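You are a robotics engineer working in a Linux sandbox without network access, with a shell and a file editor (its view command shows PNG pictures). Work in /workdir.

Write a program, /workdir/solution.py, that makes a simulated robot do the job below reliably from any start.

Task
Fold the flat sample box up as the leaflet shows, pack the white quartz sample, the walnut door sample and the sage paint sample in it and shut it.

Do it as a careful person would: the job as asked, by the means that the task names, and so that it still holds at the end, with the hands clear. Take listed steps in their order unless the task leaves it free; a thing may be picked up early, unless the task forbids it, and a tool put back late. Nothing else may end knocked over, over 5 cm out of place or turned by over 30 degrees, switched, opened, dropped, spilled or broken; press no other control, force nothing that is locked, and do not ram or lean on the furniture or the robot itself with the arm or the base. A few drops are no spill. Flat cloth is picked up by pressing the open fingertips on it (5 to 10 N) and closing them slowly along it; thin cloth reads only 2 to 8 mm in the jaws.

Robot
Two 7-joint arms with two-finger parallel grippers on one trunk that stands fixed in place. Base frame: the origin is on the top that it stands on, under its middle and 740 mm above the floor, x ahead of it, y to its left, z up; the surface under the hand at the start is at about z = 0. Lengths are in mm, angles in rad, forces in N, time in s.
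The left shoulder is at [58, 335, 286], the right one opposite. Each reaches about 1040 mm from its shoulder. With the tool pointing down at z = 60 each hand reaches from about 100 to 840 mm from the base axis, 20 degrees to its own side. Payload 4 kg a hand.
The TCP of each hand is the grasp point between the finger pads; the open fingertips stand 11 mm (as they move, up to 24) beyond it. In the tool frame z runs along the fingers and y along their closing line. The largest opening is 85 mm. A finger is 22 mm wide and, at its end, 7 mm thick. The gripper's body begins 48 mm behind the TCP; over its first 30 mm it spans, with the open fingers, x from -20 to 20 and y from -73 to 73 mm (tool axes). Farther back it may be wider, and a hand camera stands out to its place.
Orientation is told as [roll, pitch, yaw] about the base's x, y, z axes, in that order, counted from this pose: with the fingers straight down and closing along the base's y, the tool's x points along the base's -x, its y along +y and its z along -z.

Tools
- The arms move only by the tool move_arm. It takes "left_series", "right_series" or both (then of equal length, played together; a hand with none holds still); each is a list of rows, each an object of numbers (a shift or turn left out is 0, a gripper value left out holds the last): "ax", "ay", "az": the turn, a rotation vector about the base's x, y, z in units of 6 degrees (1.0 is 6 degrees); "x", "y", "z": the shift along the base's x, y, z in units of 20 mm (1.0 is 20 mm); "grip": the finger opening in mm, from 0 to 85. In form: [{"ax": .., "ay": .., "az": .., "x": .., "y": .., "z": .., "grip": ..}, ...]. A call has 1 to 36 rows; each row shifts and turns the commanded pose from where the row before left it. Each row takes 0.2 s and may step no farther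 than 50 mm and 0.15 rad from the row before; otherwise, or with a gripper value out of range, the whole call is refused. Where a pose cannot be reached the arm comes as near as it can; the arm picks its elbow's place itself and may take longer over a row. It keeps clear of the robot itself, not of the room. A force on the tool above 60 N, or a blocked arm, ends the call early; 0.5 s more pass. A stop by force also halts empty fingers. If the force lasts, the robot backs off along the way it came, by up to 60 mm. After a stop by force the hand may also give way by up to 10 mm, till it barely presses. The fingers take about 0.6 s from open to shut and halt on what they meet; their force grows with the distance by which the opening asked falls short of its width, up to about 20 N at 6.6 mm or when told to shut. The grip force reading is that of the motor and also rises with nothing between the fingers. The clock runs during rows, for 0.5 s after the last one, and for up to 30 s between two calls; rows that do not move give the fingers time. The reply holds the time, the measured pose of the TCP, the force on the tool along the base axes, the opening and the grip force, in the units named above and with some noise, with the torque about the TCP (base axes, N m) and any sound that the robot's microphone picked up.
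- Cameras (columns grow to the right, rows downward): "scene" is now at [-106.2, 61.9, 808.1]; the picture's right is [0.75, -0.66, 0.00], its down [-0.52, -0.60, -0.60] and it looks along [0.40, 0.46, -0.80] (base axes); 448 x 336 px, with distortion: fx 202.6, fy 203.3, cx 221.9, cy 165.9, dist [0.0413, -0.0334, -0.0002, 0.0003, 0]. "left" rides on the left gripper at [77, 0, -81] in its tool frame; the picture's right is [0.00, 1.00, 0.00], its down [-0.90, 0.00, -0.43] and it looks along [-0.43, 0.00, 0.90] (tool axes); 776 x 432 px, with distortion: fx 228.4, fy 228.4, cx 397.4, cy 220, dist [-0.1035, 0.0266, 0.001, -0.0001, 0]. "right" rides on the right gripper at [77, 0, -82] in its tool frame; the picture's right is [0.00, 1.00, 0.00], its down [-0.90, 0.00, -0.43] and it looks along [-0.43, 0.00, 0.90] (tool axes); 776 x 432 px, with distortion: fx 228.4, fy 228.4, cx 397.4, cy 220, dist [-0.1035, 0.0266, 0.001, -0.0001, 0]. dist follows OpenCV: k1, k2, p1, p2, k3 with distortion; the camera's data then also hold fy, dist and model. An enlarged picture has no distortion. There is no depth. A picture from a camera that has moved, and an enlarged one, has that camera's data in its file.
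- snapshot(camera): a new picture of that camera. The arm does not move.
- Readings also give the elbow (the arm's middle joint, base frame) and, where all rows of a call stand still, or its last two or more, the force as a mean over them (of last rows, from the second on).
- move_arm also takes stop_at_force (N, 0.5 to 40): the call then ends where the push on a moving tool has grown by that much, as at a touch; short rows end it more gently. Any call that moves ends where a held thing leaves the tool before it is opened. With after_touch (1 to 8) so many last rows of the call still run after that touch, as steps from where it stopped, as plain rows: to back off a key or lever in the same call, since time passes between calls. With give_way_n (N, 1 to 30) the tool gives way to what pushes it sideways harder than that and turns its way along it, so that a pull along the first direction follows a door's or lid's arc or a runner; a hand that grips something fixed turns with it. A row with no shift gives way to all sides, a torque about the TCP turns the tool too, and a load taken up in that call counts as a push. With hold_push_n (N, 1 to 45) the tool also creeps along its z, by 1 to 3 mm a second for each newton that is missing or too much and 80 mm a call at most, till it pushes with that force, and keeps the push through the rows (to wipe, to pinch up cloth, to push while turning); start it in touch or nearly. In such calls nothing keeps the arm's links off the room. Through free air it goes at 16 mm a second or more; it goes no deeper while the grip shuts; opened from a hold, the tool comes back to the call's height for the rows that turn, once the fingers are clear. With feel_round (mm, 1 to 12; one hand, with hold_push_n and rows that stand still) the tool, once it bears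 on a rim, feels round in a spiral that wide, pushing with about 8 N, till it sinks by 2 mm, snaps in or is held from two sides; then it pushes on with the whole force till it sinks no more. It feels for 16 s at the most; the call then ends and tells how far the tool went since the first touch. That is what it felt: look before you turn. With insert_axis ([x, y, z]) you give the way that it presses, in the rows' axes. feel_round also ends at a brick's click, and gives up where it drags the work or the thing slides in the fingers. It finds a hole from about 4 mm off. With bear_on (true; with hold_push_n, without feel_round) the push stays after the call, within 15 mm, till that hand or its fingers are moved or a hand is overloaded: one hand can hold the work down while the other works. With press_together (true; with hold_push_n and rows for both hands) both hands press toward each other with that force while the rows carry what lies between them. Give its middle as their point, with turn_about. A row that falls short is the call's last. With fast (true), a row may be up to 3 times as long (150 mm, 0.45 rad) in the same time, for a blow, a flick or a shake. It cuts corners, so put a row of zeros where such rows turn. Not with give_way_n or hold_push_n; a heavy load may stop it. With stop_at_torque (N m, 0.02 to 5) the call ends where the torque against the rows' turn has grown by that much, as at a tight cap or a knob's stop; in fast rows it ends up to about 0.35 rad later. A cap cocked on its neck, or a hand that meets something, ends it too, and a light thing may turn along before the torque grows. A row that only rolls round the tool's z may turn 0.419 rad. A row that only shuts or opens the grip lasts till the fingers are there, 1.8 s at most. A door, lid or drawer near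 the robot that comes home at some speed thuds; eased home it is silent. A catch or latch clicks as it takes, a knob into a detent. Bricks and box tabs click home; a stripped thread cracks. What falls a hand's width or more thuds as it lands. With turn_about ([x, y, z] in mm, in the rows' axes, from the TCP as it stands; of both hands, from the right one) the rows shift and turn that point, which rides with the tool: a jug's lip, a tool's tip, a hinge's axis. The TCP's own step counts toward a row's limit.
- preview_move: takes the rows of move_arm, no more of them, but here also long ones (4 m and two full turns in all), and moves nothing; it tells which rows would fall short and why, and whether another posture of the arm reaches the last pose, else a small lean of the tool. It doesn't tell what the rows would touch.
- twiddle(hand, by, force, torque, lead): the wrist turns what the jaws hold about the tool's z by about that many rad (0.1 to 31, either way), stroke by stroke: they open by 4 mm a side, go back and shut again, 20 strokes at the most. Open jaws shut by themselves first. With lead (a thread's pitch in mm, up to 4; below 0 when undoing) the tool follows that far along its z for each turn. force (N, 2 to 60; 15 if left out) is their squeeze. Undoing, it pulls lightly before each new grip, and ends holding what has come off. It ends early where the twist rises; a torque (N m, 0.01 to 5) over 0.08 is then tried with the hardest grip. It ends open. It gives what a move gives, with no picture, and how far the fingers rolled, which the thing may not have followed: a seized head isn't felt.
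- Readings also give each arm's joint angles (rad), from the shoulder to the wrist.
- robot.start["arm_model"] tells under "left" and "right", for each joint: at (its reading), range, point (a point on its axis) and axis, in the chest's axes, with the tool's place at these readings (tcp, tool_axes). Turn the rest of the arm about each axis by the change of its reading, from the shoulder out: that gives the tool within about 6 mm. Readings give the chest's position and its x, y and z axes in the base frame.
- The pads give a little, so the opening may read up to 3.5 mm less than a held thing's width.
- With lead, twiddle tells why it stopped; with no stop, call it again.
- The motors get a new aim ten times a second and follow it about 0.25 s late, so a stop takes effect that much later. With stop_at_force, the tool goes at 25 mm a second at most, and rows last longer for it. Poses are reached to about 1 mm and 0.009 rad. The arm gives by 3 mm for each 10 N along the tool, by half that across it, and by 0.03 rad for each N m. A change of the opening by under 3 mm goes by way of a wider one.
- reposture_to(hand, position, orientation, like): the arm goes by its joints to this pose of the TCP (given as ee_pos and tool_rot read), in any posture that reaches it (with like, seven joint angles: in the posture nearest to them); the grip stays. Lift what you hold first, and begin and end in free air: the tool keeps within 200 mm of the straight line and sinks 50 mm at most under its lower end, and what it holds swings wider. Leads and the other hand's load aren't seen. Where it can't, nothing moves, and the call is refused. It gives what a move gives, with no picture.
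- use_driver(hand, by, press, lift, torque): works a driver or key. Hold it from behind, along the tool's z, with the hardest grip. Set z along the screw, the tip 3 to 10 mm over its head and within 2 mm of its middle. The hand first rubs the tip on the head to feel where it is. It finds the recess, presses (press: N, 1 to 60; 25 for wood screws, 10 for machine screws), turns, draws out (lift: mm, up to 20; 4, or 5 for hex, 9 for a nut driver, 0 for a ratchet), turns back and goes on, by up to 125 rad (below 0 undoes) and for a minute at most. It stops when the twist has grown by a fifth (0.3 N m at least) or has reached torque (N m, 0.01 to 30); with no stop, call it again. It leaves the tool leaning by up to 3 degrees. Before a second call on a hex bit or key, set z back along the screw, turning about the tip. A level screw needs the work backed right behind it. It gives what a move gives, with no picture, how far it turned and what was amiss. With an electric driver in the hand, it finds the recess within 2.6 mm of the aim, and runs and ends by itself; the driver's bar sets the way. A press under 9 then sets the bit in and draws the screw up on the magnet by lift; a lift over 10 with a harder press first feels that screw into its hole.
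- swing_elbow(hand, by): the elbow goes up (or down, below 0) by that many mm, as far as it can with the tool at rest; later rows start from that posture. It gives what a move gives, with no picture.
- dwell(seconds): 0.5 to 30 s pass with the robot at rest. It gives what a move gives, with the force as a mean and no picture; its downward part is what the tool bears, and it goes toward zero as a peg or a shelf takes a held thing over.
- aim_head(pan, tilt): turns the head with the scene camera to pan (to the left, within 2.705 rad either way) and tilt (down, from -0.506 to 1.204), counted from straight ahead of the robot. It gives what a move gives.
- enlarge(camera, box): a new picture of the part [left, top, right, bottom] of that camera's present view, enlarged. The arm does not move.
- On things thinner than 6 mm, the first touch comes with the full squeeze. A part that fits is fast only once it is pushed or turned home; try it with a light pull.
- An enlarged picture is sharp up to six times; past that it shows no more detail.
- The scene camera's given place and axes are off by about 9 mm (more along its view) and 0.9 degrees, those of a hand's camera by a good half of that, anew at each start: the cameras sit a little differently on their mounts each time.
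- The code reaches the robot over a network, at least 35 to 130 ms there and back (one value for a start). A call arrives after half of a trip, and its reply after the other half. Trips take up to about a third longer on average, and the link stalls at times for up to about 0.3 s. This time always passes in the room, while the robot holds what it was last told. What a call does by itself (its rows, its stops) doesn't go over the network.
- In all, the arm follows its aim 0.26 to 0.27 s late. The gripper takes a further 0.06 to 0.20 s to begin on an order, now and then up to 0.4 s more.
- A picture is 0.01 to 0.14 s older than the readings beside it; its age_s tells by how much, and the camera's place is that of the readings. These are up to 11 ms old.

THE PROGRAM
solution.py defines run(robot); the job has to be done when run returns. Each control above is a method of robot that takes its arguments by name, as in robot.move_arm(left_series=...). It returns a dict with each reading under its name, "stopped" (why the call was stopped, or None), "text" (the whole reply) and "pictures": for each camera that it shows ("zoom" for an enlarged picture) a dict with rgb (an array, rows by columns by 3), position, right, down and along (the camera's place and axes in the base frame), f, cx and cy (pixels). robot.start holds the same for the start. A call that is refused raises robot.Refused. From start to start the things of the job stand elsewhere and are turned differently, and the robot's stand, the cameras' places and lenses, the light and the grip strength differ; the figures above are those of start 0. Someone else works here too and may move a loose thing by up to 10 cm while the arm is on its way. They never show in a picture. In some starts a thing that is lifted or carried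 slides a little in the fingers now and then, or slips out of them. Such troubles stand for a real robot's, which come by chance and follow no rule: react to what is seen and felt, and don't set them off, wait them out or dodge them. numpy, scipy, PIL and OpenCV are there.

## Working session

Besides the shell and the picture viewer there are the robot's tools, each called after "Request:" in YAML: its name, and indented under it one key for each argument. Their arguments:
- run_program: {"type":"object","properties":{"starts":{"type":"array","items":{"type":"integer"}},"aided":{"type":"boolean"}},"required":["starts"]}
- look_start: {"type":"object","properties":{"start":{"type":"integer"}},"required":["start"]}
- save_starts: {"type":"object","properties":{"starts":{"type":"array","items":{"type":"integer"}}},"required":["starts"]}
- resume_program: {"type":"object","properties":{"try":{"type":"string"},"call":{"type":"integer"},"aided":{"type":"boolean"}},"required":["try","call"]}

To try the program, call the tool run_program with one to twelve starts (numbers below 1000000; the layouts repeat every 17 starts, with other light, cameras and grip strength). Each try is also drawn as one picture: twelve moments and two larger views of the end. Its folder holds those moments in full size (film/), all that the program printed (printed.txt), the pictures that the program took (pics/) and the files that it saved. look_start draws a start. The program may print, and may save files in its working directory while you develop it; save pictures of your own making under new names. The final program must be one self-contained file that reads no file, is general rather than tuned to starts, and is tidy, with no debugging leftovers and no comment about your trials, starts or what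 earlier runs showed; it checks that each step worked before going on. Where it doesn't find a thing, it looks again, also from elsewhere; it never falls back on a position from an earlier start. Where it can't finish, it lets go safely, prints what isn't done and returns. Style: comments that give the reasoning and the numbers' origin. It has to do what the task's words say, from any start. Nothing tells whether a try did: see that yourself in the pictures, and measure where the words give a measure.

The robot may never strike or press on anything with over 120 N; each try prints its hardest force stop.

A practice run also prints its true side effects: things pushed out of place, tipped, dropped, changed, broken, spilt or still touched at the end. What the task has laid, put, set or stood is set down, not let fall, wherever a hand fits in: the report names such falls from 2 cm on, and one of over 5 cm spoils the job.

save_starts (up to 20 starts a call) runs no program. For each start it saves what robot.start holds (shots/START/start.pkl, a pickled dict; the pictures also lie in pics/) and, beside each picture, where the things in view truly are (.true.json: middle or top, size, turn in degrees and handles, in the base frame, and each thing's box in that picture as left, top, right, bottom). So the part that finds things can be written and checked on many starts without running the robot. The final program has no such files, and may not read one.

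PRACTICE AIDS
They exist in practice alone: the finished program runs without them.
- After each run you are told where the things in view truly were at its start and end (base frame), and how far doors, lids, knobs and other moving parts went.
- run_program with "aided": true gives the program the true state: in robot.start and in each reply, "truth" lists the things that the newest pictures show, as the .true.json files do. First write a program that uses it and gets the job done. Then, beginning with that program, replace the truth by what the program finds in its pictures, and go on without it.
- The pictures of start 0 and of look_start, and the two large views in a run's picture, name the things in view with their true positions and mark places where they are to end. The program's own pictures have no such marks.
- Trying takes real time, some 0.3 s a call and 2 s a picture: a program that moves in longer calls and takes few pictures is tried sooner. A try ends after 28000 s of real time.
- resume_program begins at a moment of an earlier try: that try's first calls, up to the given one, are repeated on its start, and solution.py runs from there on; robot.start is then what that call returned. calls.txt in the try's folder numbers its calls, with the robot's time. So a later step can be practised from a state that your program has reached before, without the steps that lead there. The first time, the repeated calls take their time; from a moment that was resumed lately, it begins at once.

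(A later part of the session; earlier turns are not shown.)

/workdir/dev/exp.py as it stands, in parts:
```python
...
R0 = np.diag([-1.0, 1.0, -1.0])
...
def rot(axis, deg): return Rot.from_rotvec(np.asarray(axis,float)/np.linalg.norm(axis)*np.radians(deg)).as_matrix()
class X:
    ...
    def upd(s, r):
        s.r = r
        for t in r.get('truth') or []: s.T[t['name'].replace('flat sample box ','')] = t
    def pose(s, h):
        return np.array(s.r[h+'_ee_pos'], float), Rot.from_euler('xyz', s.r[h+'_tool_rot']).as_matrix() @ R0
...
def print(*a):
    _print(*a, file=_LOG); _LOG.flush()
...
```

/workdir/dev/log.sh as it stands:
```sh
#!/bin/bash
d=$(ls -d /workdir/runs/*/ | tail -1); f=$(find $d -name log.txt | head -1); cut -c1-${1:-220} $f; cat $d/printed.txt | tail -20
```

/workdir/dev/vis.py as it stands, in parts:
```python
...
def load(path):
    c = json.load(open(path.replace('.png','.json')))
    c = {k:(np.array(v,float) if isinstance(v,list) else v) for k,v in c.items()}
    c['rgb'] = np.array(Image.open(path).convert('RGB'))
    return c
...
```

View /workdir/tmp/leaf.png

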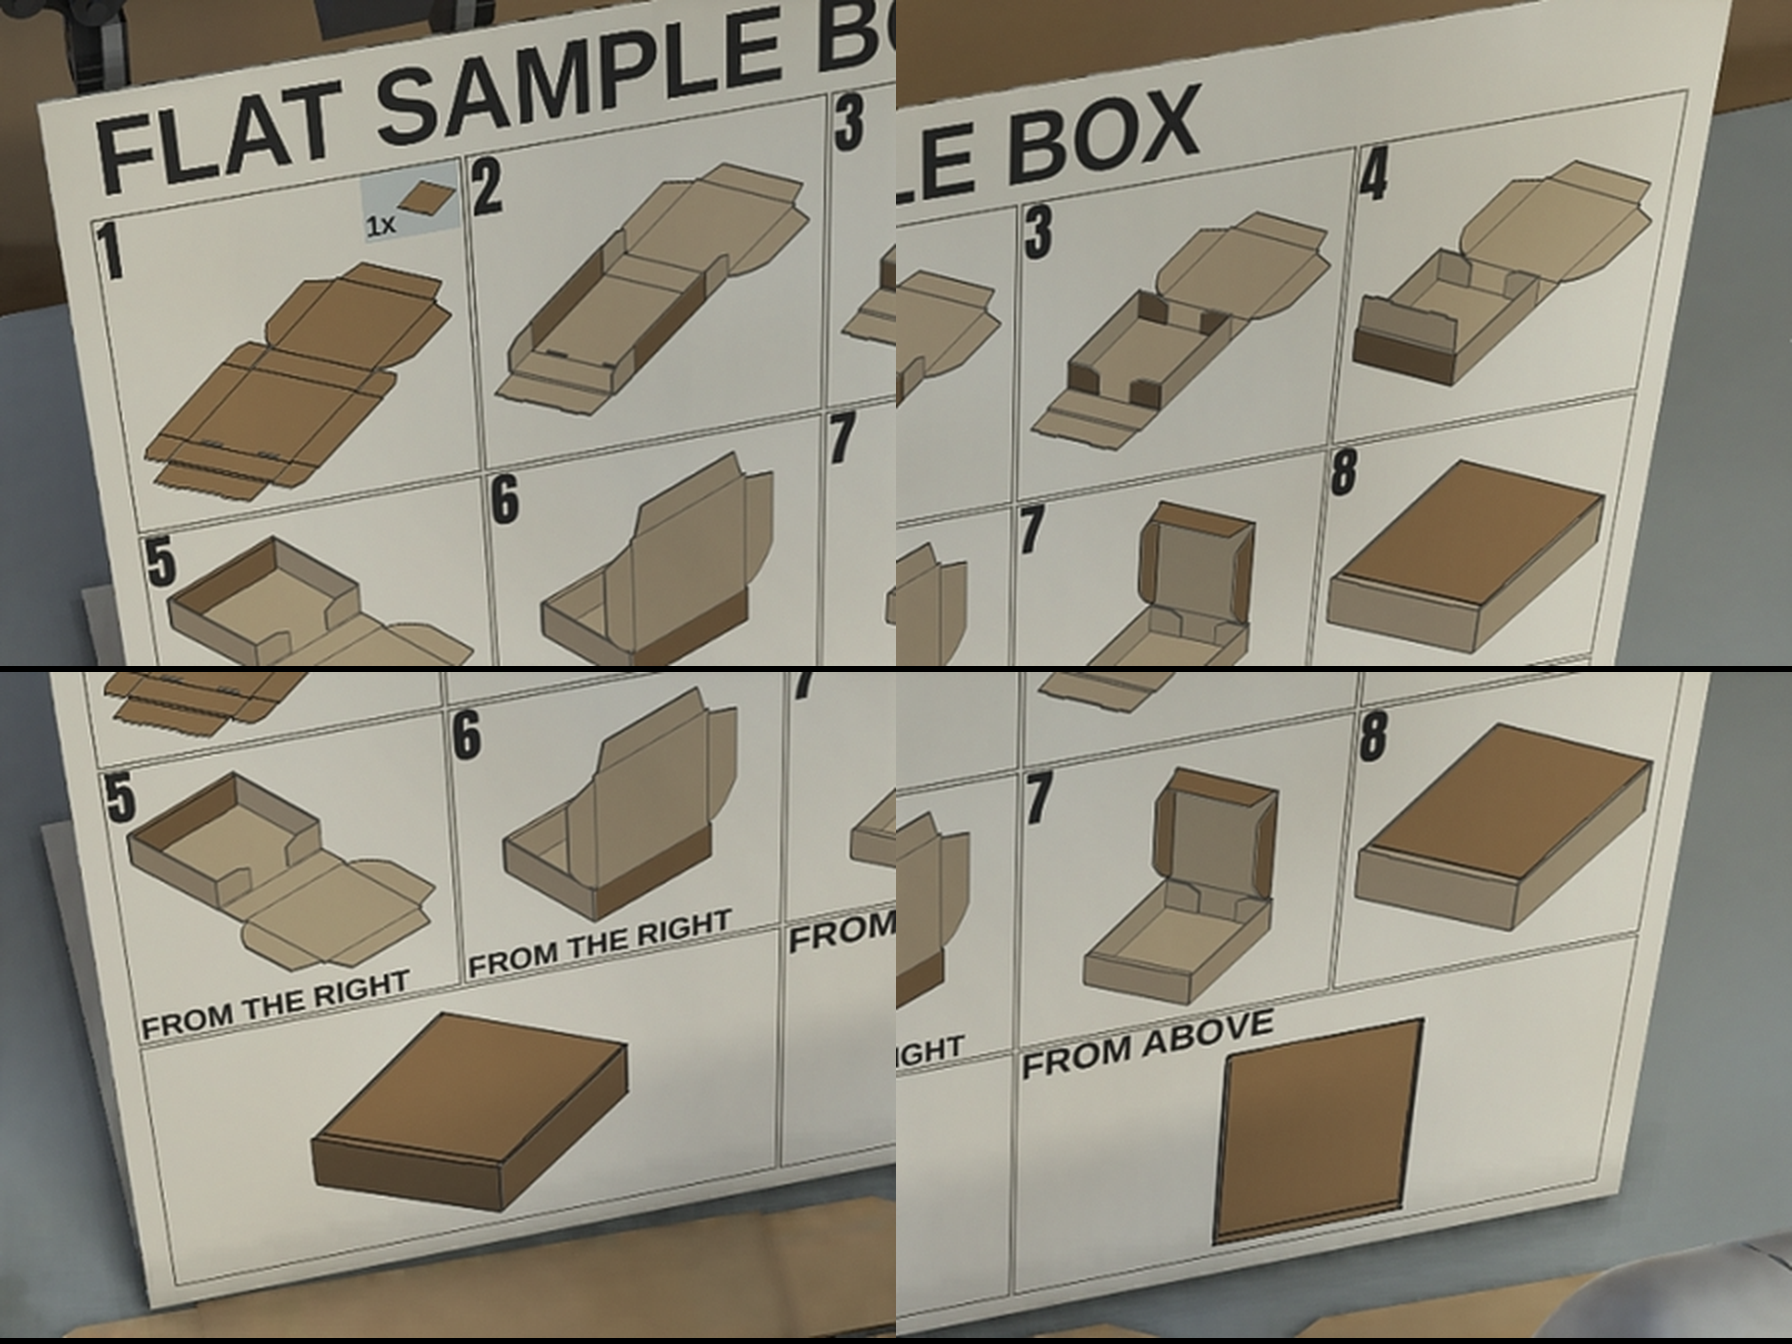

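View /workdir/tmp/maps.png

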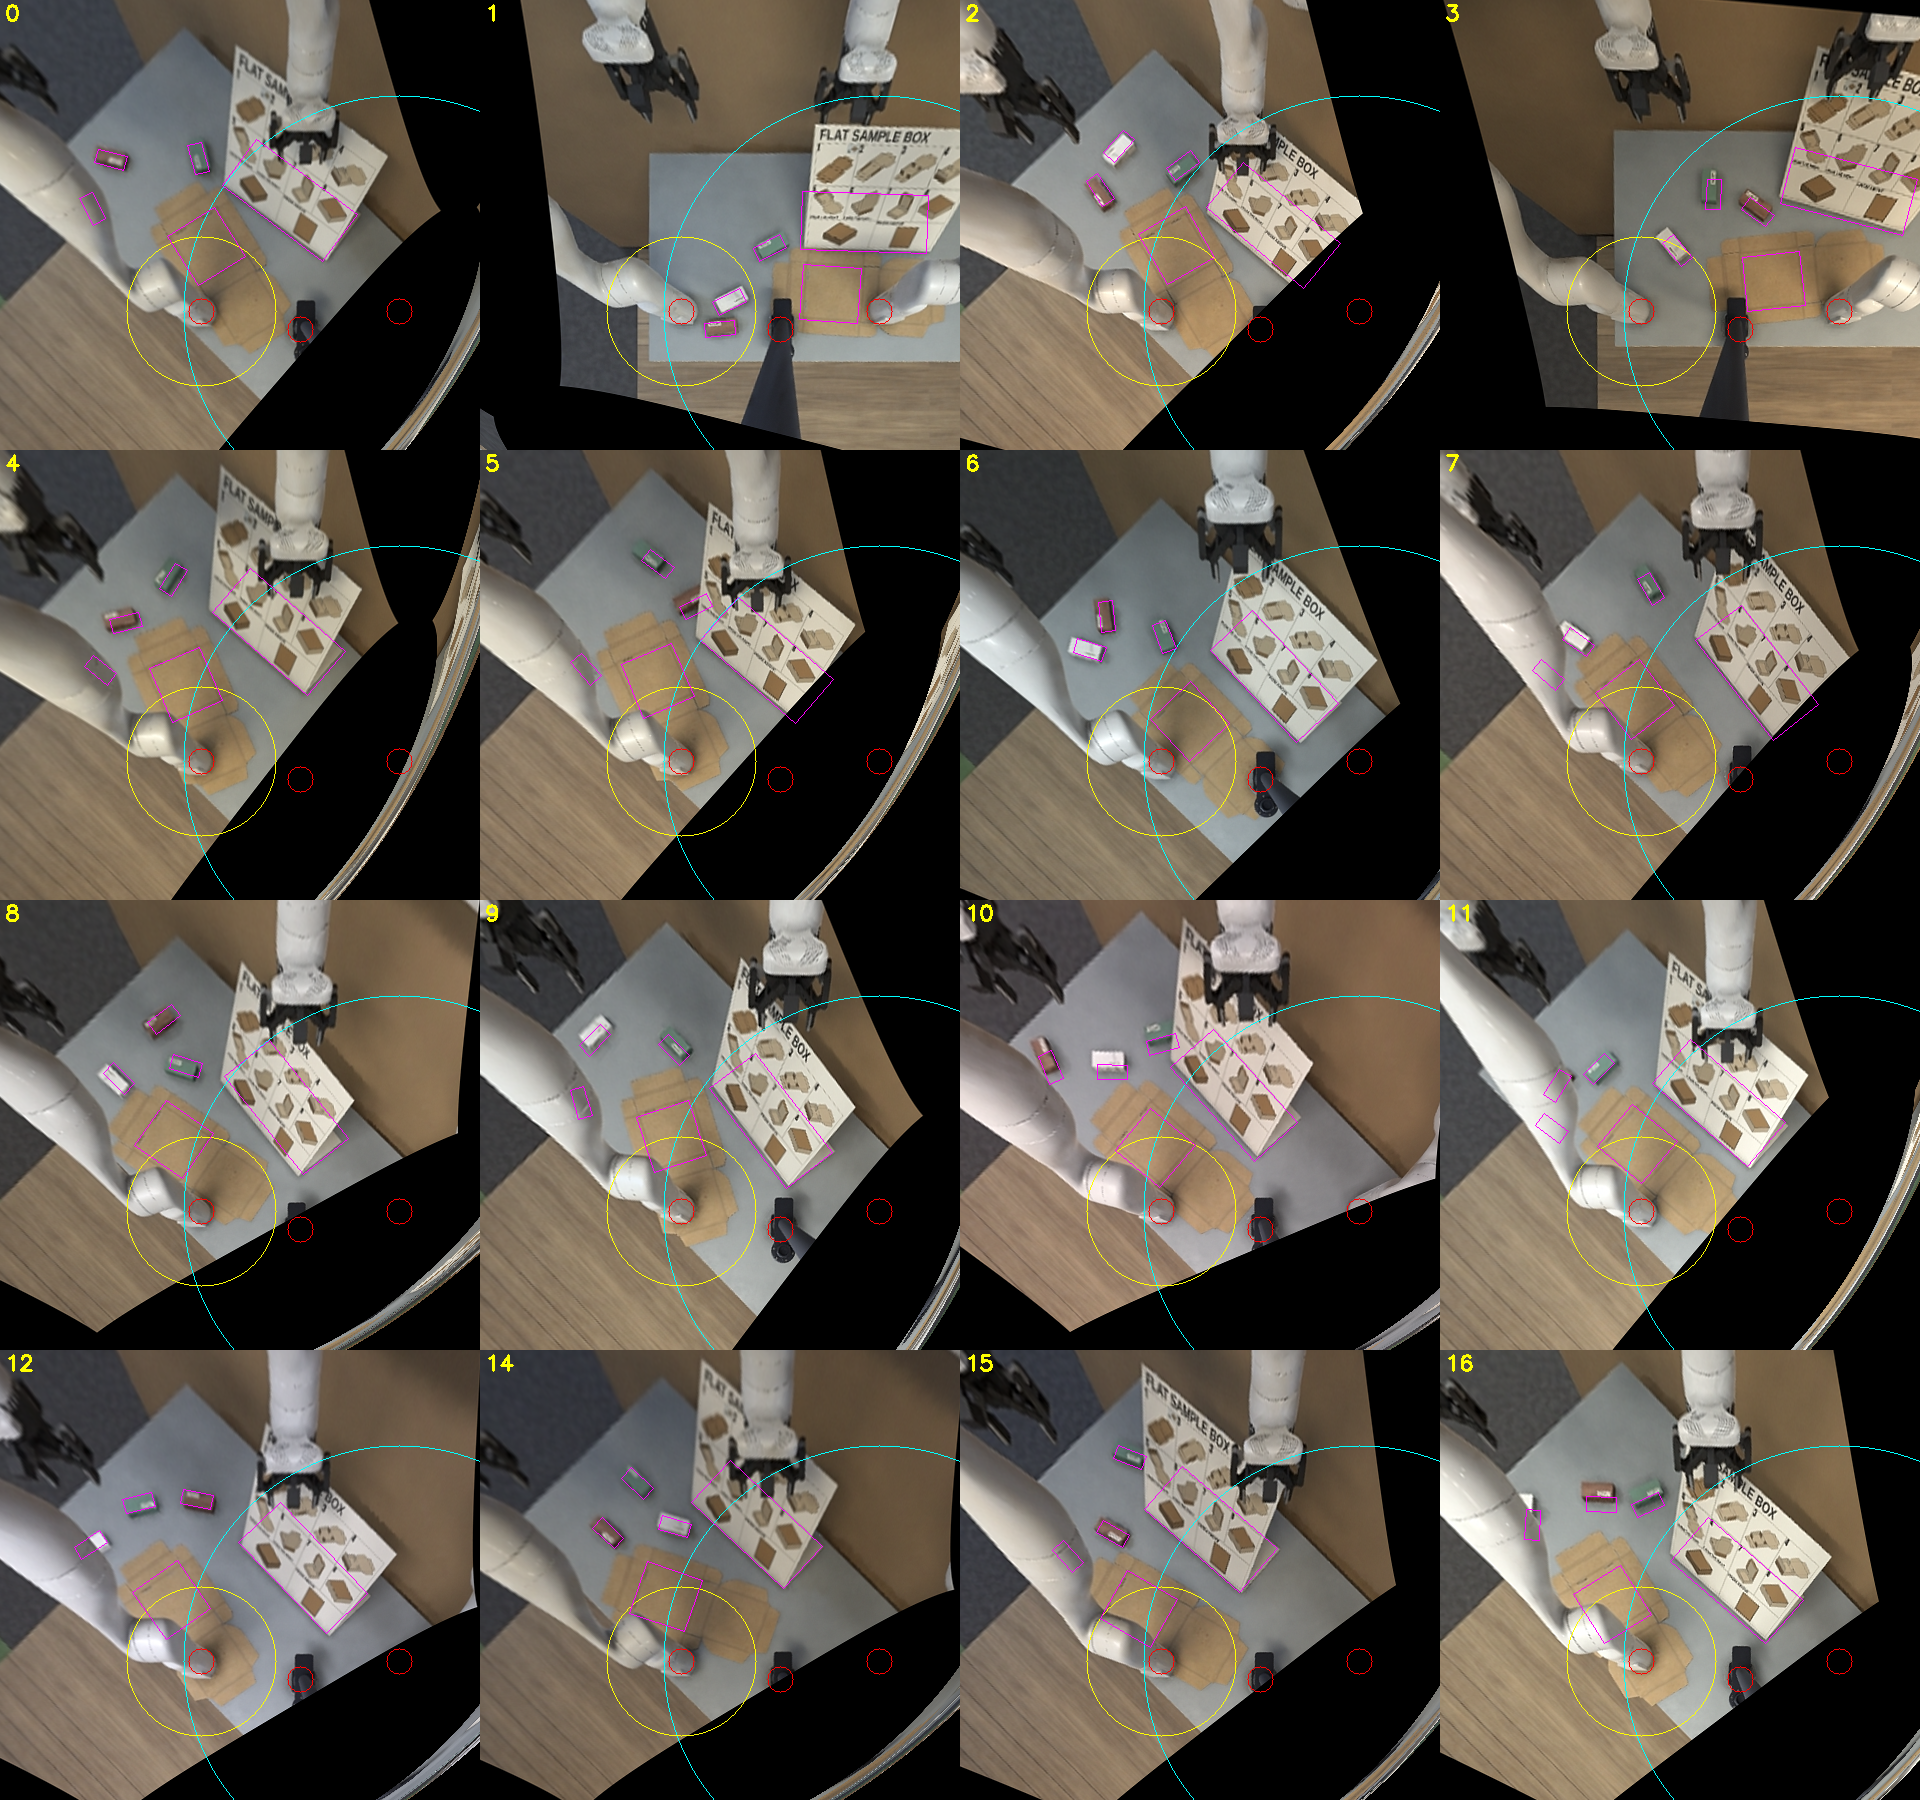

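View /workdir/tmp/top.png

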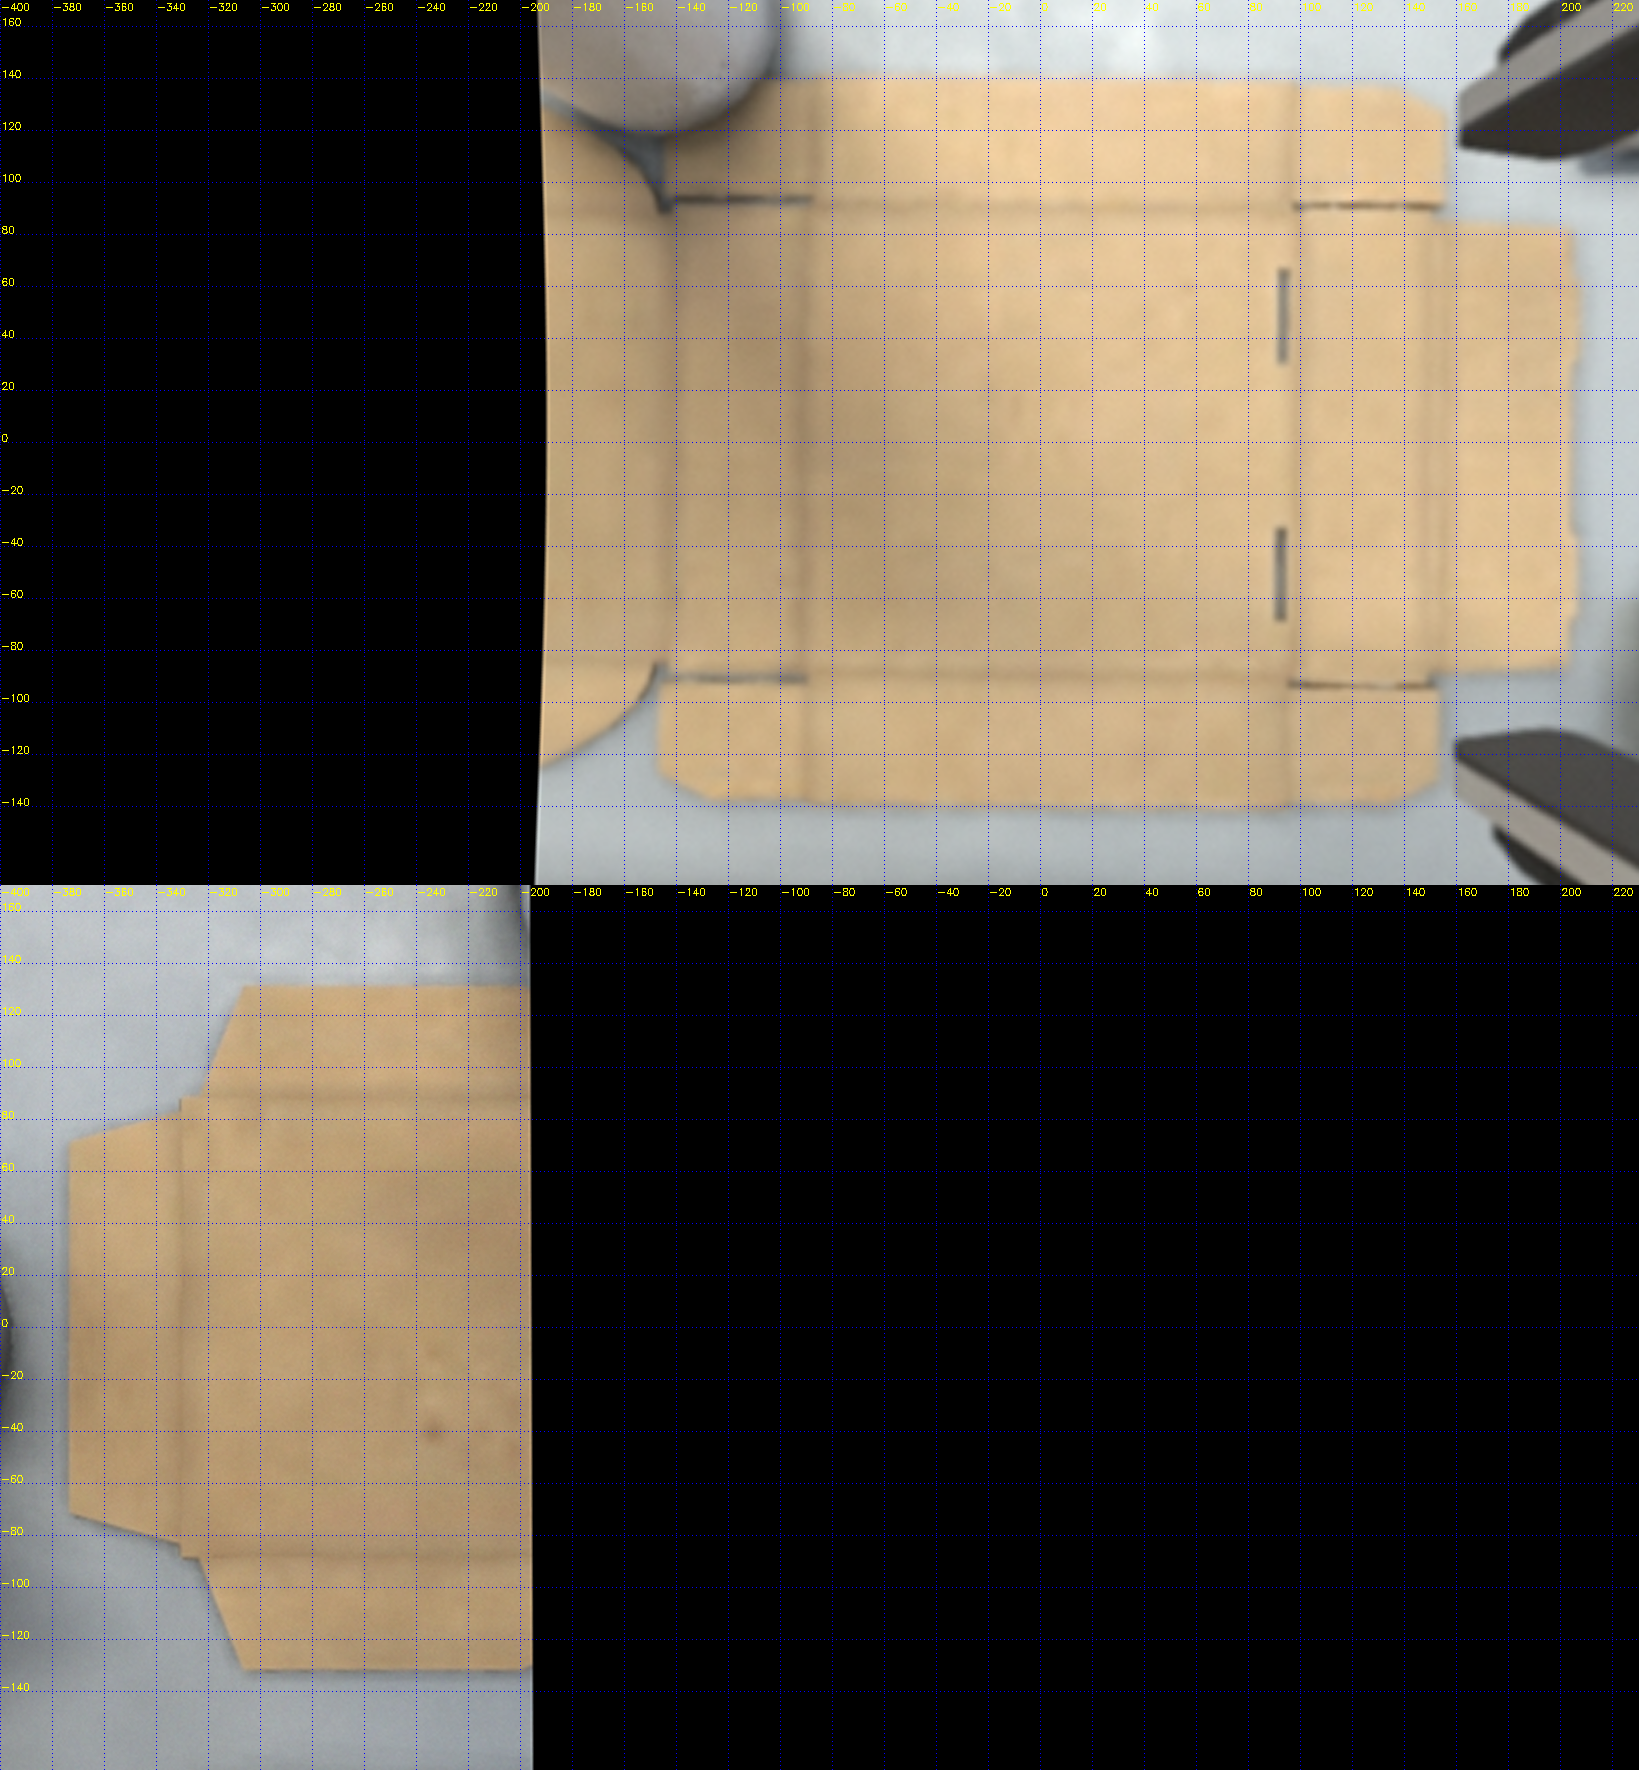

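```bash
cd /workdir && python3 -c "
import pickle, numpy as np
np.set_printoptions(suppress=True, precision=3, linewidth=200)
s=pickle.load(open('shots/0/start.pkl','rb'))
print(s.keys())
for h in ('left','right'):
    m=s['arm_model'][h]
    print(h, m.keys() if isinstance(m,dict) else type(m))
    for k,v in m.items(): print(k,v)
print(s['chest position'], s.get('chest axes'))
for n in (1,3,5,9,14):
    s=pickle.load(open(f'shots/{n}/start.pkl','rb'))
    print(n, s['chest position'], s['left_ee_pos'], s['left_joint angles'], s['right_ee_pos'], s['right_joint angles'], s['head pan, tilt'], s['pictures']['scene']['position'])
"
```

```text
dict_keys(['stopped', 'text', 'time_s', 'left_ee_pos', 'left_tool_rot', 'left_ft_force', 'left_wrist_torque', 'left_grip_width', 'left_gripper_force', 'left_joint angles', 'left_elbow', 'right_ee_pos', 'right_tool_rot', 'right_ft_force', 'right_wrist_torque', 'right_grip_width', 'right_gripper_force', 'right_joint angles', 'right_elbow', 'chest position', 'chest axes', 'head pan, tilt', 'pictures', 'arm_model'])
left dict_keys(['at', 'range', 'point', 'axis', 'slides', 'tcp', 'tool_axes'])
at [-0.39846, 0.41748, 0.3536, 1.40953, -0.14469, 1.33971, -2.38429]
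range [[-3.05433, 3.05433], [-2.19911, 2.19911], [-3.05433, 3.05433], [0.03491, 2.53073], [-3.05433, 3.05433], [-2.04204, 2.04204], [-3.05433, 3.05433]]
point [[60.0, 330.0, -128.3], [57.9, 335.0, 0.0], [134.1, 373.9, 192.3], [216.8, 402.3, 383.8], [368.5, 536.9, 335.2], [443.6, 607.7, 311.0], [443.7, 607.6, 143.5]]
axis [[0.0, 0.0, -1.0], [-0.388, 0.9216, 0.0], [0.3737, 0.1573, 0.9141], [-0.6558, 0.7418, 0.1404], [0.7075, 0.6687, -0.2287], [-0.6869, 0.7267, 0.0], [0.0003, 0.0003, -1.0]]
slides [False, False, False, False, False, False, False]
tcp [443.8, 607.6, 1.5]
tool_axes [[-1.0, 0.0, -0.0003], [0.0, 1.0, 0.0003], [0.0003, 0.0003, -1.0]]
right dict_keys(['at', 'range', 'point', 'axis', 'slides', 'tcp', 'tool_axes'])
at [0.81158, 0.44838, -0.0377, 1.5146, 0.01763, 1.17775, 2.28917]
range [[-3.05433, 3.05433], [-2.19911, 2.19911], [-3.05433, 3.05433], [0.03491, 2.53073], [-3.05433, 3.05433], [-2.04204, 2.04204], [-3.05433, 3.05433]]
point [[60.0, -330.0, -128.3], [63.9, -333.7, 0.0], [131.3, -271.9, 189.6], [189.3, -201.6, 379.3], [311.3, -52.3, 299.8], [375.6, 21.5, 259.4], [375.6, 21.8, 91.9]]
axis [[0.0, 0.0, 1.0], [-0.7254, 0.6883, 0.0], [-0.2984, -0.3144, -0.9012], [-0.7483, 0.6632, 0.0164], [-0.6083, -0.6958, 0.3819], [-0.7529, 0.6582, 0.0], [-0.0008, -0.0009, 1.0]]
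slides [False, False, False, False, False, False, False]
tcp [375.7, 21.9, -50.1]
tool_axes [[-1.0, 0.0, -0.0008], [0.0, 1.0, 0.0009], [0.0008, 0.0009, -1.0]]
[-0.1, -0.2, 285.8] [[1.0, 0.0002, 0.0], [-0.0002, 1.0, 0.0], [0.0, 0.0, 1.0]]
1 [-0.1, -0.2, 285.8] [399.0, 228.6, 310.0] [-0.244, 0.164, -0.621, 1.703, 0.099, 1.306, 2.744] [436.9, -143.3, 253.0] [-0.014, 0.394, -0.663, 1.639, 0.258, 1.197, 2.435] [-0.25, 1.201] [-101.3  -14.9  788. ]
3 [0.1, -0.0, 285.8] [430.2, 162.9, 259.1] [-0.072, 0.354, -0.674, 1.67, 0.236, 1.197, 2.485] [480.7, -253.4, 257.8] [-0.436, 0.482, -0.923, 1.6, 0.4, 1.26, 2.583] [-0.087, 1.201] [-99.7  -5.2 788.1]
5 [0.0, 0.0, 285.8] [425.9, 581.3, 307.9] [-0.304, 0.34, 0.429, 1.464, -0.143, 1.368, -2.402] [369.9, 68.4, 246.6] [0.92, 0.51, 0.021, 1.374, -0.01, 1.258, 2.244] [0.84, 0.757] [-98.6  68.3 822.3]
9 [-0.1, 0.1, 285.8] [428.2, 475.1, 327.8] [0.072, 0.222, 0.571, 1.569, -0.12, 1.386, -2.63] [375.9, 19.3, 309.1] [0.829, 0.393, -0.005, 1.358, 0.002, 1.391, 2.307] [0.918, 1.004] [-113.6   60.6  801.6]
14 [-0.0, -0.0, 285.7] [432.1, 650.2, 259.4] [-0.658, 0.468, 0.086, 1.401, -0.04, 1.274, -2.395] [373.3, 46.4, 300.0] [0.873, 0.443, 0.0, 1.307, 0.0, 1.391, 2.267] [0.539, 0.822] [-84.2  45.3 816.5]
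```

```bash
cd /workdir && cat dev/exp.py > solution.py && cat >> solution.py <<'EOF'
import pickle
def run(robot):
    x = X(robot); D = []
    rng = np.random.default_rng(1)
    def rec(tag):
        D.append((tag, x.cmd['left'], x.pose('left'), np.array(x.r['left_joint angles']), x.r['time_s']))
        np.set_printoptions(precision=2)
        print(tag, x.r['time_s'], x.pose('left')[0], np.array(x.r['left_joint angles']), x.r['left_elbow'], [l[:100] for l in x.r['text'].split('\n') if 'reach' in l or 'near' in l or 'elbow went' in l])
    def go(p, R):
        rows = x.rows('left', [(p, R, 0)], 45, 0.14)
        for i in range(0, len(rows), 36): x.upd(robot.move_arm(left_series=rows[i:i+36]))
        rec('move')
    rec('start')
    x.upd(robot.swing_elbow(hand='left', by=200)); rec('swing')
    for k in range(22):
        r = rng.uniform(280, 520); a = np.radians(rng.uniform(-25, 120))
        p = np.array([60+min(r*np.cos(a), 350), 330+r*np.sin(a), rng.uniform(130, 260)])
        az = rng.uniform(0, 6.28)
        R = rot([np.cos(az), np.sin(az), 0], rng.uniform(0, 35)) @ rot(Z, np.degrees(a) + 180 + rng.uniform(-100, 100)*0 + rng.uniform(-70,70) - 90) @ R0
        go(p, R)
        if k % 6 == 5:
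            x.upd(robot.swing_elbow(hand='left', by=200)); rec('swing')
    p, R = x.pose('left'); q = np.array(x.r['left_joint angles'])
    q2 = q.copy(); q2[4] -= np.pi*np.sign(q[4]); q2[5] *= -1; q2[6] -= np.pi*np.sign(q[6])
    try:
        x.upd(robot.reposture_to(hand='left', position=list(p), orientation=list(x.r['left_tool_rot']), like=list(np.clip(q2,-3,3)))); rec('repost')
        x.upd(robot.reposture_to(hand='left', position=list(p), orientation=list(x.r['left_tool_rot']), like=list(q))); rec('repost')
    except robot.Refused as e: print('refused', e)
    pickle.dump(D, open('D.pkl','wb'))
EOF
```

```text
(no output)
```

Request:
run_program:
  starts: [3]

```text
start 3: the program ran to its end; ended at 78 s after 28 calls; force stops 0; side effects: none; picture: runs/015_start3/film.png
truly, at the start (base frame, mm): flat sample box middle [162.0, -113.0, 2.0], turned -174.0 degrees; white quartz sample middle [264.0, 208.0, 10.0], turned -141.0 degrees; flat sample box inside top [162.0, -115.0, 3.0], turned -174.0 degrees; walnut door sample middle [393.0, -60.0, 10.0], turned 54.0 degrees; sage paint sample middle [452.0, 88.0, 10.0], turned -3.0 degrees; sample box leaflet middle [462.0, -364.0, 133.0], turned -105.0 degrees; flat sample box left back ear middle [291.0, -222.0, 2.0], turned to 0.0 degrees (shut 90.0, open 0.0); flat sample box left lid wing middle [294.0, -343.0, 2.0], turned to 0.0 degrees (shut 90.0, open 0.0); flat sample box left front ear middle [266.0, 21.0, 2.0], turned to -0.0 degrees (shut 90.0, open 0.0); flat sample box left side middle [279.0, -101.0, 2.0], turned to 0.0 degrees (shut 90.0, open 0.0); flat sample box inner wall middle [143.0, 66.0, 2.0], turned to 0.0 degrees (shut 90.0, open 0.0); flat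 sample box back wall middle [175.0, -234.0, 2.0], turned to -0.0 degrees (shut 90.0, open 0.0); flat sample box lid middle [187.0, -351.0, 2.0], turned to 0.0 degrees (shut 90.0, open 0.0); flat sample box wall top middle [146.0, 37.0, 2.0], turned to -0.0 degrees (shut 90.0, open 0.0); flat sample box front wall middle [149.0, 9.0, 2.0], turned to -0.0 degrees (shut 90.0, open 0.0); flat sample box lid flap middle [199.0, -463.0, 2.0], turned to 0.0 degrees (shut 90.0, open 0.0)
truly, at the end (base frame, mm): flat sample box middle [162.0, -113.0, 2.0], turned -174.0 degrees; white quartz sample middle [264.0, 208.0, 10.0], turned -141.0 degrees; flat sample box inside top [162.0, -115.0, 3.0], turned -174.0 degrees; walnut door sample middle [393.0, -60.0, 10.0], turned 54.0 degrees; sage paint sample middle [452.0, 88.0, 10.0], turned -3.0 degrees; sample box leaflet middle [462.0, -364.0, 133.0], turned -105.0 degrees; flat sample box left back ear middle [291.0, -222.0, 2.0], turned to 0.0 degrees (shut 90.0, open 0.0); flat sample box left lid wing middle [294.0, -343.0, 2.0], turned to 0.0 degrees (shut 90.0, open 0.0); flat sample box left side middle [279.0, -101.0, 2.0], turned to 0.0 degrees (shut 90.0, open 0.0); flat sample box back wall middle [175.0, -234.0, 2.0], turned to -0.0 degrees (shut 90.0, open 0.0); flat sample box lid middle [187.0, -351.0, 2.0], turned to 0.0 degrees (shut 90.0, open 0.0); flat sample box left front ear middle [266.0, 21.0, 2.0], turned to -0.0 degrees (shut 90.0, open 0.0); flat sample box lid flap middle [199.0, -463.0, 2.0], turned to 0.0 degrees (shut 90.0, open 0.0)
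truly, parts that move: flat sample box left back ear turns from 90 (shut) to 0 (open) degrees: 0 at the start, 0 to 0 on the way, 0 at the end; flat sample box left lid wing turns from 90 (shut) to 0 (open) degrees: 0 at the start, 0 to 0 on the way, 0 at the end; flat sample box left front ear turns from 90 (shut) to 0 (open) degrees: -0 at the start, -0 to -0 on the way, -0 at the end; flat sample box left side turns from 90 (shut) to 0 (open) degrees: 0 at the start, 0 to 0 on the way, 0 at the end; flat sample box inner wall turns from 90 (shut) to 0 (open) degrees: 0 at the start, 0 to 0 on the way, 0 at the end; flat sample box back wall turns from 90 (shut) to 0 (open) degrees: -0 at the start, -0 to -0 on the way, -0 at the end; flat sample box lid turns from 90 (shut) to 0 (open) degrees: 0 at the start, 0 to 0 on the way, 0 at the end; flat sample box wall top turns from 90 (shut) to 0 (open) degrees: -0 at the start, -0 to -0 on the way, -0 at the end
```

```bash
cd /workdir && dev/log.sh 260
```

```text
start 0.0 [430.2 162.9 259.1] [-0.07  0.35 -0.67  1.67  0.24  1.2   2.48] [204.1, 347.1, 681.8] []
swing 1.4 [430.2 163.  259.1] [ 0.09  0.31 -0.44  1.68  0.14  1.18  2.58] [187.2, 326.1, 688.3] ['left hand out of reach, approached as far as the arm can: row 1']
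move 5.7 [150.1 451.1 202. ] [-1.63  1.09 -2.48  2.47  0.62  1.75  3.06] [18.4, 702.2, 483.5] ['left hand out of reach, approached as far as the arm can: row 10 (row 10: the arm would meet the rob']
move 7.1 [293.5 425.  193.8] [-0.99  1.35 -2.36  2.32  0.92  2.05  3.06] [271.3, 678.0, 382.2] ['left hand out of reach, approached as far as the arm can: row 4 (row 4: joint 6, 7 at its end (1 is ']
move 8.0 [294.2 421.9 195. ] [-0.97  1.34 -2.36  2.31  0.92  2.05  3.06] [276.3, 676.9, 385.2] ['left hand out of reach, approached as far as the arm can: row 1 (row 1: joint 6, 7 at its end (1 is ']
move 8.8 [293.1 420.6 195.8] [-0.97  1.33 -2.35  2.32  0.91  2.05  3.06] [278.5, 673.8, 390.2] ['left hand out of reach, approached as far as the arm can: row 1 (row 1: joint 6, 7 at its end (1 is ']
move 11.0 [218.6 428.3 183.6] [-1.45  0.94 -2.29  2.53  0.84  1.53  2.97] [85.1, 665.9, 538.1] ['left hand out of reach, approached as far as the arm can: row 4 (row 4: joint 4 at its end (1 is at ']
move 13.0 [384.2 272.2 183.1] [-0.53  1.48 -2.29  2.17  1.2   2.05  3.06] [412.6, 552.0, 331.7] ['left hand out of reach, approached as far as the arm can: row 6 (row 6: joint 6, 7 at its end (1 is ']
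swing 13.9 [384.5 272.9 183.1] [-0.53  1.48 -2.29  2.18  1.2   2.05  3.06] [414.4, 553.8, 327.9] ['left hand out of reach, approached as far as the arm can: row 1']
move 14.7 [383.4 272.6 183.2] [-0.53  1.48 -2.3   2.18  1.2   2.05  3.06] [413.8, 555.1, 326.9] ['left hand out of reach, approached as far as the arm can: row 1 (row 1: joint 6, 7 at its end (1 is ']
move 16.9 [241.1 508.1 176.6] [-1.16  1.23 -1.96  2.26  0.94  2.05  3.06] [202.7, 698.1, 431.0] ['left hand out of reach, approached as far as the arm can: row 7 (row 7: joint 6, 7 at its end (1 is ']
move 20.4 [ 25.1 522.8 187.7] [-2.37  1.08 -2.13  2.37  0.8   1.78  2.28] [-215.4, 570.9, 489.3] []
move 22.5 [ 61.  497.2 110.1] [-1.5   0.84 -1.22  2.48  0.92  1.36  1.11] [73.8, 640.6, 571.8] []
move 25.8 [334.6 268.1 191.6] [-0.78  1.05 -1.8   2.01  0.8   1.52  2.03] [309.8, 591.8, 500.6] []
move 29.3 [ 78.6 532.4 192.4] [-2.26  1.36 -2.61  2.46  0.79  1.89  3.06] [-217.7, 633.4, 375.1] ['left hand out of reach, approached as far as the arm can: row 9 (row 9: the arm would meet the robot']
swing 30.2 [ 78.6 532.4 192.4] [-2.26  1.36 -2.61  2.46  0.79  1.89  3.06] [-217.7, 633.4, 375.1] ['left hand out of reach, approached as far as the arm can: row 1']
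move 31.5 [105.1 493.6 193.2] [-2.29  1.15 -2.55  2.53  0.74  1.63  3.06] [-204.7, 608.2, 461.7] ['left hand out of reach, approached as far as the arm can: row 2 (row 2: joint 4, 7 at its end (1 is ']
move 32.9 [ 70.8 623.5 149.9] [-2.23  1.55 -2.36  2.37  1.17  2.05  3.07] [-210.8, 652.9, 297.1] ['left hand out of reach, approached as far as the arm can: row 4 (row 4: joint 6, 7 at its end (1 is ']
move 35.5 [-136.9  815.3  230.4] [-2.34  1.19 -1.72  1.34  1.46  2.05  3.07] [-219.4, 599.1, 448.1] []
move 36.4 [-136.5  815.1  230.1] [-2.35  1.19 -1.72  1.35  1.46  2.05  3.06] [-220.9, 599.2, 448.5] ['left hand out of reach, approached as far as the arm can: row 1 (row 1: joint 6, 7 at its end (1 is ']
move 39.6 [-264.7  849.7  274.9] [-2.17  1.09 -0.67  0.23  0.65  2.05  2.74] [-156.9, 631.0, 484.3] ['left hand out of reach, approached as far as the arm can: row 11 (row 11: joint 6 at its end (1 is a']
move 41.3 [-188.7  845.1  284. ] [-2.13  1.01 -0.78  0.45  0.68  2.05  3.06] [-133.6, 626.0, 512.6] ['left hand out of reach, approached as far as the arm can: row 5 (row 5: joint 6, 7 at its end (1 is ']
swing 42.3 [-188.7  845.2  283.6] [-2.13  1.01 -0.78  0.45  0.68  2.05  3.06] [-134.2, 631.0, 509.4] ['left hand out of reach, approached as far as the arm can: row 1']
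move 44.8 [-76.9 529.9 209.7] [-2.48  0.3  -0.84  2.07  0.47  1.28  2.08] [-39.0, 395.5, 689.4] []
move 47.4 [-224.5  748.5  242.8] [-2.1   0.98 -0.18  0.67  0.35  2.05  2.58] [-121.0, 625.9, 523.4] ['left hand out of reach, approached as far as the arm can: row 6 (row 6: joint 6 at its end (1 is at ']
move 50.0 [-61.  546.1 183.5] [-2.01 -0.07 -0.45  2.53  0.73  0.62  2.48] [68.9, 297.7, 705.2] ['left hand out of reach, approached as far as the arm can: row 9 (row 9: joint 4 at its end (1 is at ']
move 53.0 [ 21.  696.9 174. ] [-2.07  0.33 -0.43  1.98  0.11  0.84  1.68] [-12.4, 444.6, 682.7] []
repost 66.0 [ 21.1 696.5 174.5] [-2.14  0.35 -0.53  1.97 -2.98 -0.85 -1.52] [-21.5, 443.5, 678.3] []
repost 77.6 [ 21.3 696.8 173.9] [-2.07  0.34 -0.44  1.97  0.12  0.84  1.67] [-10.6, 445.0, 683.0] []
```

```bash
cd /workdir && cat > dev/kin0.py <<'EOF'
import numpy as np, pickle, glob
from scipy.spatial.transform import Rotation as Rot
np.set_printoptions(suppress=True, precision=2, linewidth=200)
class Arm:
    def __init__(s, start, h):
        m = start['arm_model'][h]; c = np.array(start['chest position'])
        s.at = np.array(m['at']); s.P = np.array(m['point'])+c; s.A = np.array(m['axis']); s.A /= np.linalg.norm(s.A,axis=1)[:,None]
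        s.tcp = np.array(m['tcp'])+c; s.R = np.array(m['tool_axes']).T; s.rng = np.array(m['range'])
    def fk(s, q):
        R = np.eye(3); t = np.zeros(3); P=[]; A=[]
        for i in range(7):
            P.append(R@s.P[i]+t); A.append(R@s.A[i])
            r = Rot.from_rotvec(s.A[i]*(q[i]-s.at[i])).as_matrix()
            t = t + R@(s.P[i]-r@s.P[i]); R = R@r
        return np.array(P), np.array(A), R@s.tcp+t, R@s.R
    def track(s, q, p, R, W=np.ones(7), n=3):
        for _ in range(n):
            P,A,tp,tR = s.fk(q)
            J = np.vstack([np.cross(A, tp-P).T/1000, A.T])
            e = np.r_[(p-tp)/1000, Rot.from_matrix(R@tR.T).as_rotvec()]
            q = q + W*(J.T@np.linalg.solve((J*W)@J.T+1e-6*np.eye(6), e))
        return q
if __name__ == '__main__':
    st = pickle.load(open('shots/3/start.pkl','rb'))
    for h in ('left','right'):
        a = Arm(st,h); P,A,p,R = a.fk(np.zeros(7)); print(P, A, p, R, sep='\n')
    a = Arm(st,'left')
    D = pickle.load(open(glob.glob('runs/015*/**/D.pkl',recursive=True)[0],'rb'))
    for d0,d1 in zip(D[:-1],D[1:]):
        _,_,p1,R1 = a.fk(d1[3]); _,_,p0,R0 = a.fk(d0[3])
        if d1[0]!='move': continue
        q = d0[3].copy(); rv = Rot.from_matrix(R1@R0.T).as_rotvec()
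        for t in np.linspace(0,1,30)[1:]: q = a.track(q, p0+(p1-p0)*t, Rot.from_rotvec(rv*t).as_matrix()@R0)
        print(p1-d1[2][0], d1[3]-d0[3], q-d1[3])
EOF
python3 dev/kin0.py
```

```text
[[  60.1   330.    157.5 ]
 [  60.09  335.41  285.8 ]
 [  60.1   341.75  496.22]
 [  60.15  335.36  706.57]
 [  60.13  329.    914.97]
 [  60.17  328.84 1020.85]
 [  60.13  328.63 1188.25]]
[[ 0.  0. -1.]
 [-0.  1.  0.]
 [ 0.  0.  1.]
 [ 0.  1. -0.]
 [ 0.  0.  1.]
 [ 0.  1. -0.]
 [ 0.  0.  1.]]
[  60.13  328.64 1330.35]
[[-1. -0.  0.]
 [ 0. -1.  0.]
 [ 0.  0.  1.]]
[[  60.1  -330.    157.5 ]
 [  60.08 -335.41  285.8 ]
 [  60.07 -341.77  496.24]
 [  60.09 -335.34  706.62]
 [  60.15 -328.98  915.04]
 [  60.18 -328.84 1020.98]
 [  60.11 -328.65 1188.38]]
[[ 0.  0.  1.]
 [ 0.  1.  0.]
 [-0. -0. -1.]
 [-0.  1. -0.]
 [-0.  0. -1.]
 [-0.  1. -0.]
 [-0. -0. -1.]]
[  60.09 -328.55 1330.48]
[[-1.  0.  0.]
 [-0. -1.  0.]
 [ 0.  0.  1.]]
[ 0.29 -0.35  0.33] [-1.72  0.78 -2.04  0.79  0.48  0.57  0.48] [ 1.26 -1.44  2.73  0.02 -0.39 -0.81  1.6 ]
[-0.3   0.11  0.01] [ 0.64  0.25  0.12 -0.15  0.3   0.3   0.01] [-0.19 -0.18  0.18 -0.    0.05 -0.27  0.24]
[0.19 0.06 0.19] [ 0.01 -0.01  0.01 -0.01 -0.   -0.    0.  ] [-0. -0.  0. -0.  0. -0.  0.]
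[ 0.17  0.14 -0.1 ] [ 0.01 -0.01  0.    0.01 -0.01 -0.   -0.  ] [ 0.  0. -0.  0. -0.  0. -0.]
[ 0.51 -0.04  0.38] [-0.48 -0.39  0.07  0.21 -0.07 -0.52 -0.09] [ 0.27  0.19 -0.14  0.   -0.08  0.27 -0.31]
[ 0.16  0.36 -0.33] [ 0.92  0.54 -0.01 -0.35  0.36  0.52  0.09] [-0.28 -0.41  0.39 -0.01 -0.09 -0.6   0.3 ]
[-0.06 -0.24 -0.15] [ 0.  0. -0.  0. -0. -0. -0.] [-0. -0.  0. -0.  0. -0.  0.]
[0.01 0.19 0.22] [-0.63 -0.25  0.34  0.08 -0.26  0.    0.  ] [ 0.12  0.19 -0.18  0.   -0.09  0.22 -0.24]
[0.51 0.19 0.21] [-1.21 -0.15 -0.16  0.11 -0.14 -0.27 -0.79] [ 0.03  0.04 -0.03  0.   -0.01  0.04 -0.05]
[-0.29  0.2   0.05] [ 0.87 -0.24  0.91  0.11  0.12 -0.42 -1.16] [-0.01  0.01 -0.02 -0.    0.    0.02 -0.01]
[-0.39  0.26  0.05] [ 0.73  0.21 -0.58 -0.47 -0.11  0.16  0.92] [ 0.    0.01 -0.01  0.    0.    0.01 -0.01]
[ 0.08  0.13 -0.13] [-1.48  0.31 -0.81  0.45 -0.02  0.37  1.03] [ 0.41  0.11 -0.32  0.01 -0.29  0.3  -0.54]
[0.77 0.23 0.05] [-0.03 -0.22  0.06  0.07 -0.04 -0.27 -0.  ] [ 0.1   0.04 -0.05  0.   -0.03  0.08 -0.11]
[ 0.25 -0.05 -0.16] [ 0.06  0.41  0.19 -0.15  0.43  0.42  0.01] [-0.1  -0.1   0.12 -0.    0.03 -0.17  0.09]
[0.3  0.05 0.03] [-0.11 -0.36  0.64 -1.03  0.29  0.   -0.  ] [ 0.06  0.18 -0.29  0.    0.25  0.25 -0.01]
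[-0.52 -0.24  0.05] [-0.    0.   -0.    0.01  0.   -0.   -0.  ] [-0. -0.  0. -0. -0. -0.  0.]
[-0.04 -0.6   0.22] [ 0.18 -0.1   1.05 -1.12 -0.81  0.   -0.32] [-0.02  0.08 -0.91 -0.01  0.86  0.09 -0.07]
[ 0.31 -0.28 -0.75] [ 0.04 -0.07 -0.11  0.22  0.03  0.    0.32] [ 0.   -0.    0.03  0.   -0.03 -0.01  0.01]
[0.23 0.57 0.2 ] [-0.36 -0.72 -0.06  1.62 -0.21 -0.78 -0.98] [ 0.02 -0.01  0.02  0.   -0.01 -0.    0.01]
[-0.05  0.36 -0.32] [ 0.39  0.68  0.65 -1.4  -0.12  0.78  0.5 ] [-0.11  0.05 -0.42 -0.01  0.28  0.06 -0.14]
[0.43 0.35 0.19] [ 0.09 -1.05 -0.27  1.87  0.39 -1.43 -0.1 ] [-0.03 -0.   -0.03 -0.   -0.   -0.    0.  ]
[ 0.69 -0.18 -0.21] [-0.05  0.41  0.02 -0.56 -0.63  0.21 -0.8 ] [ 0.05 -0.01  0.06  0.   -0.03 -0.    0.03]
```

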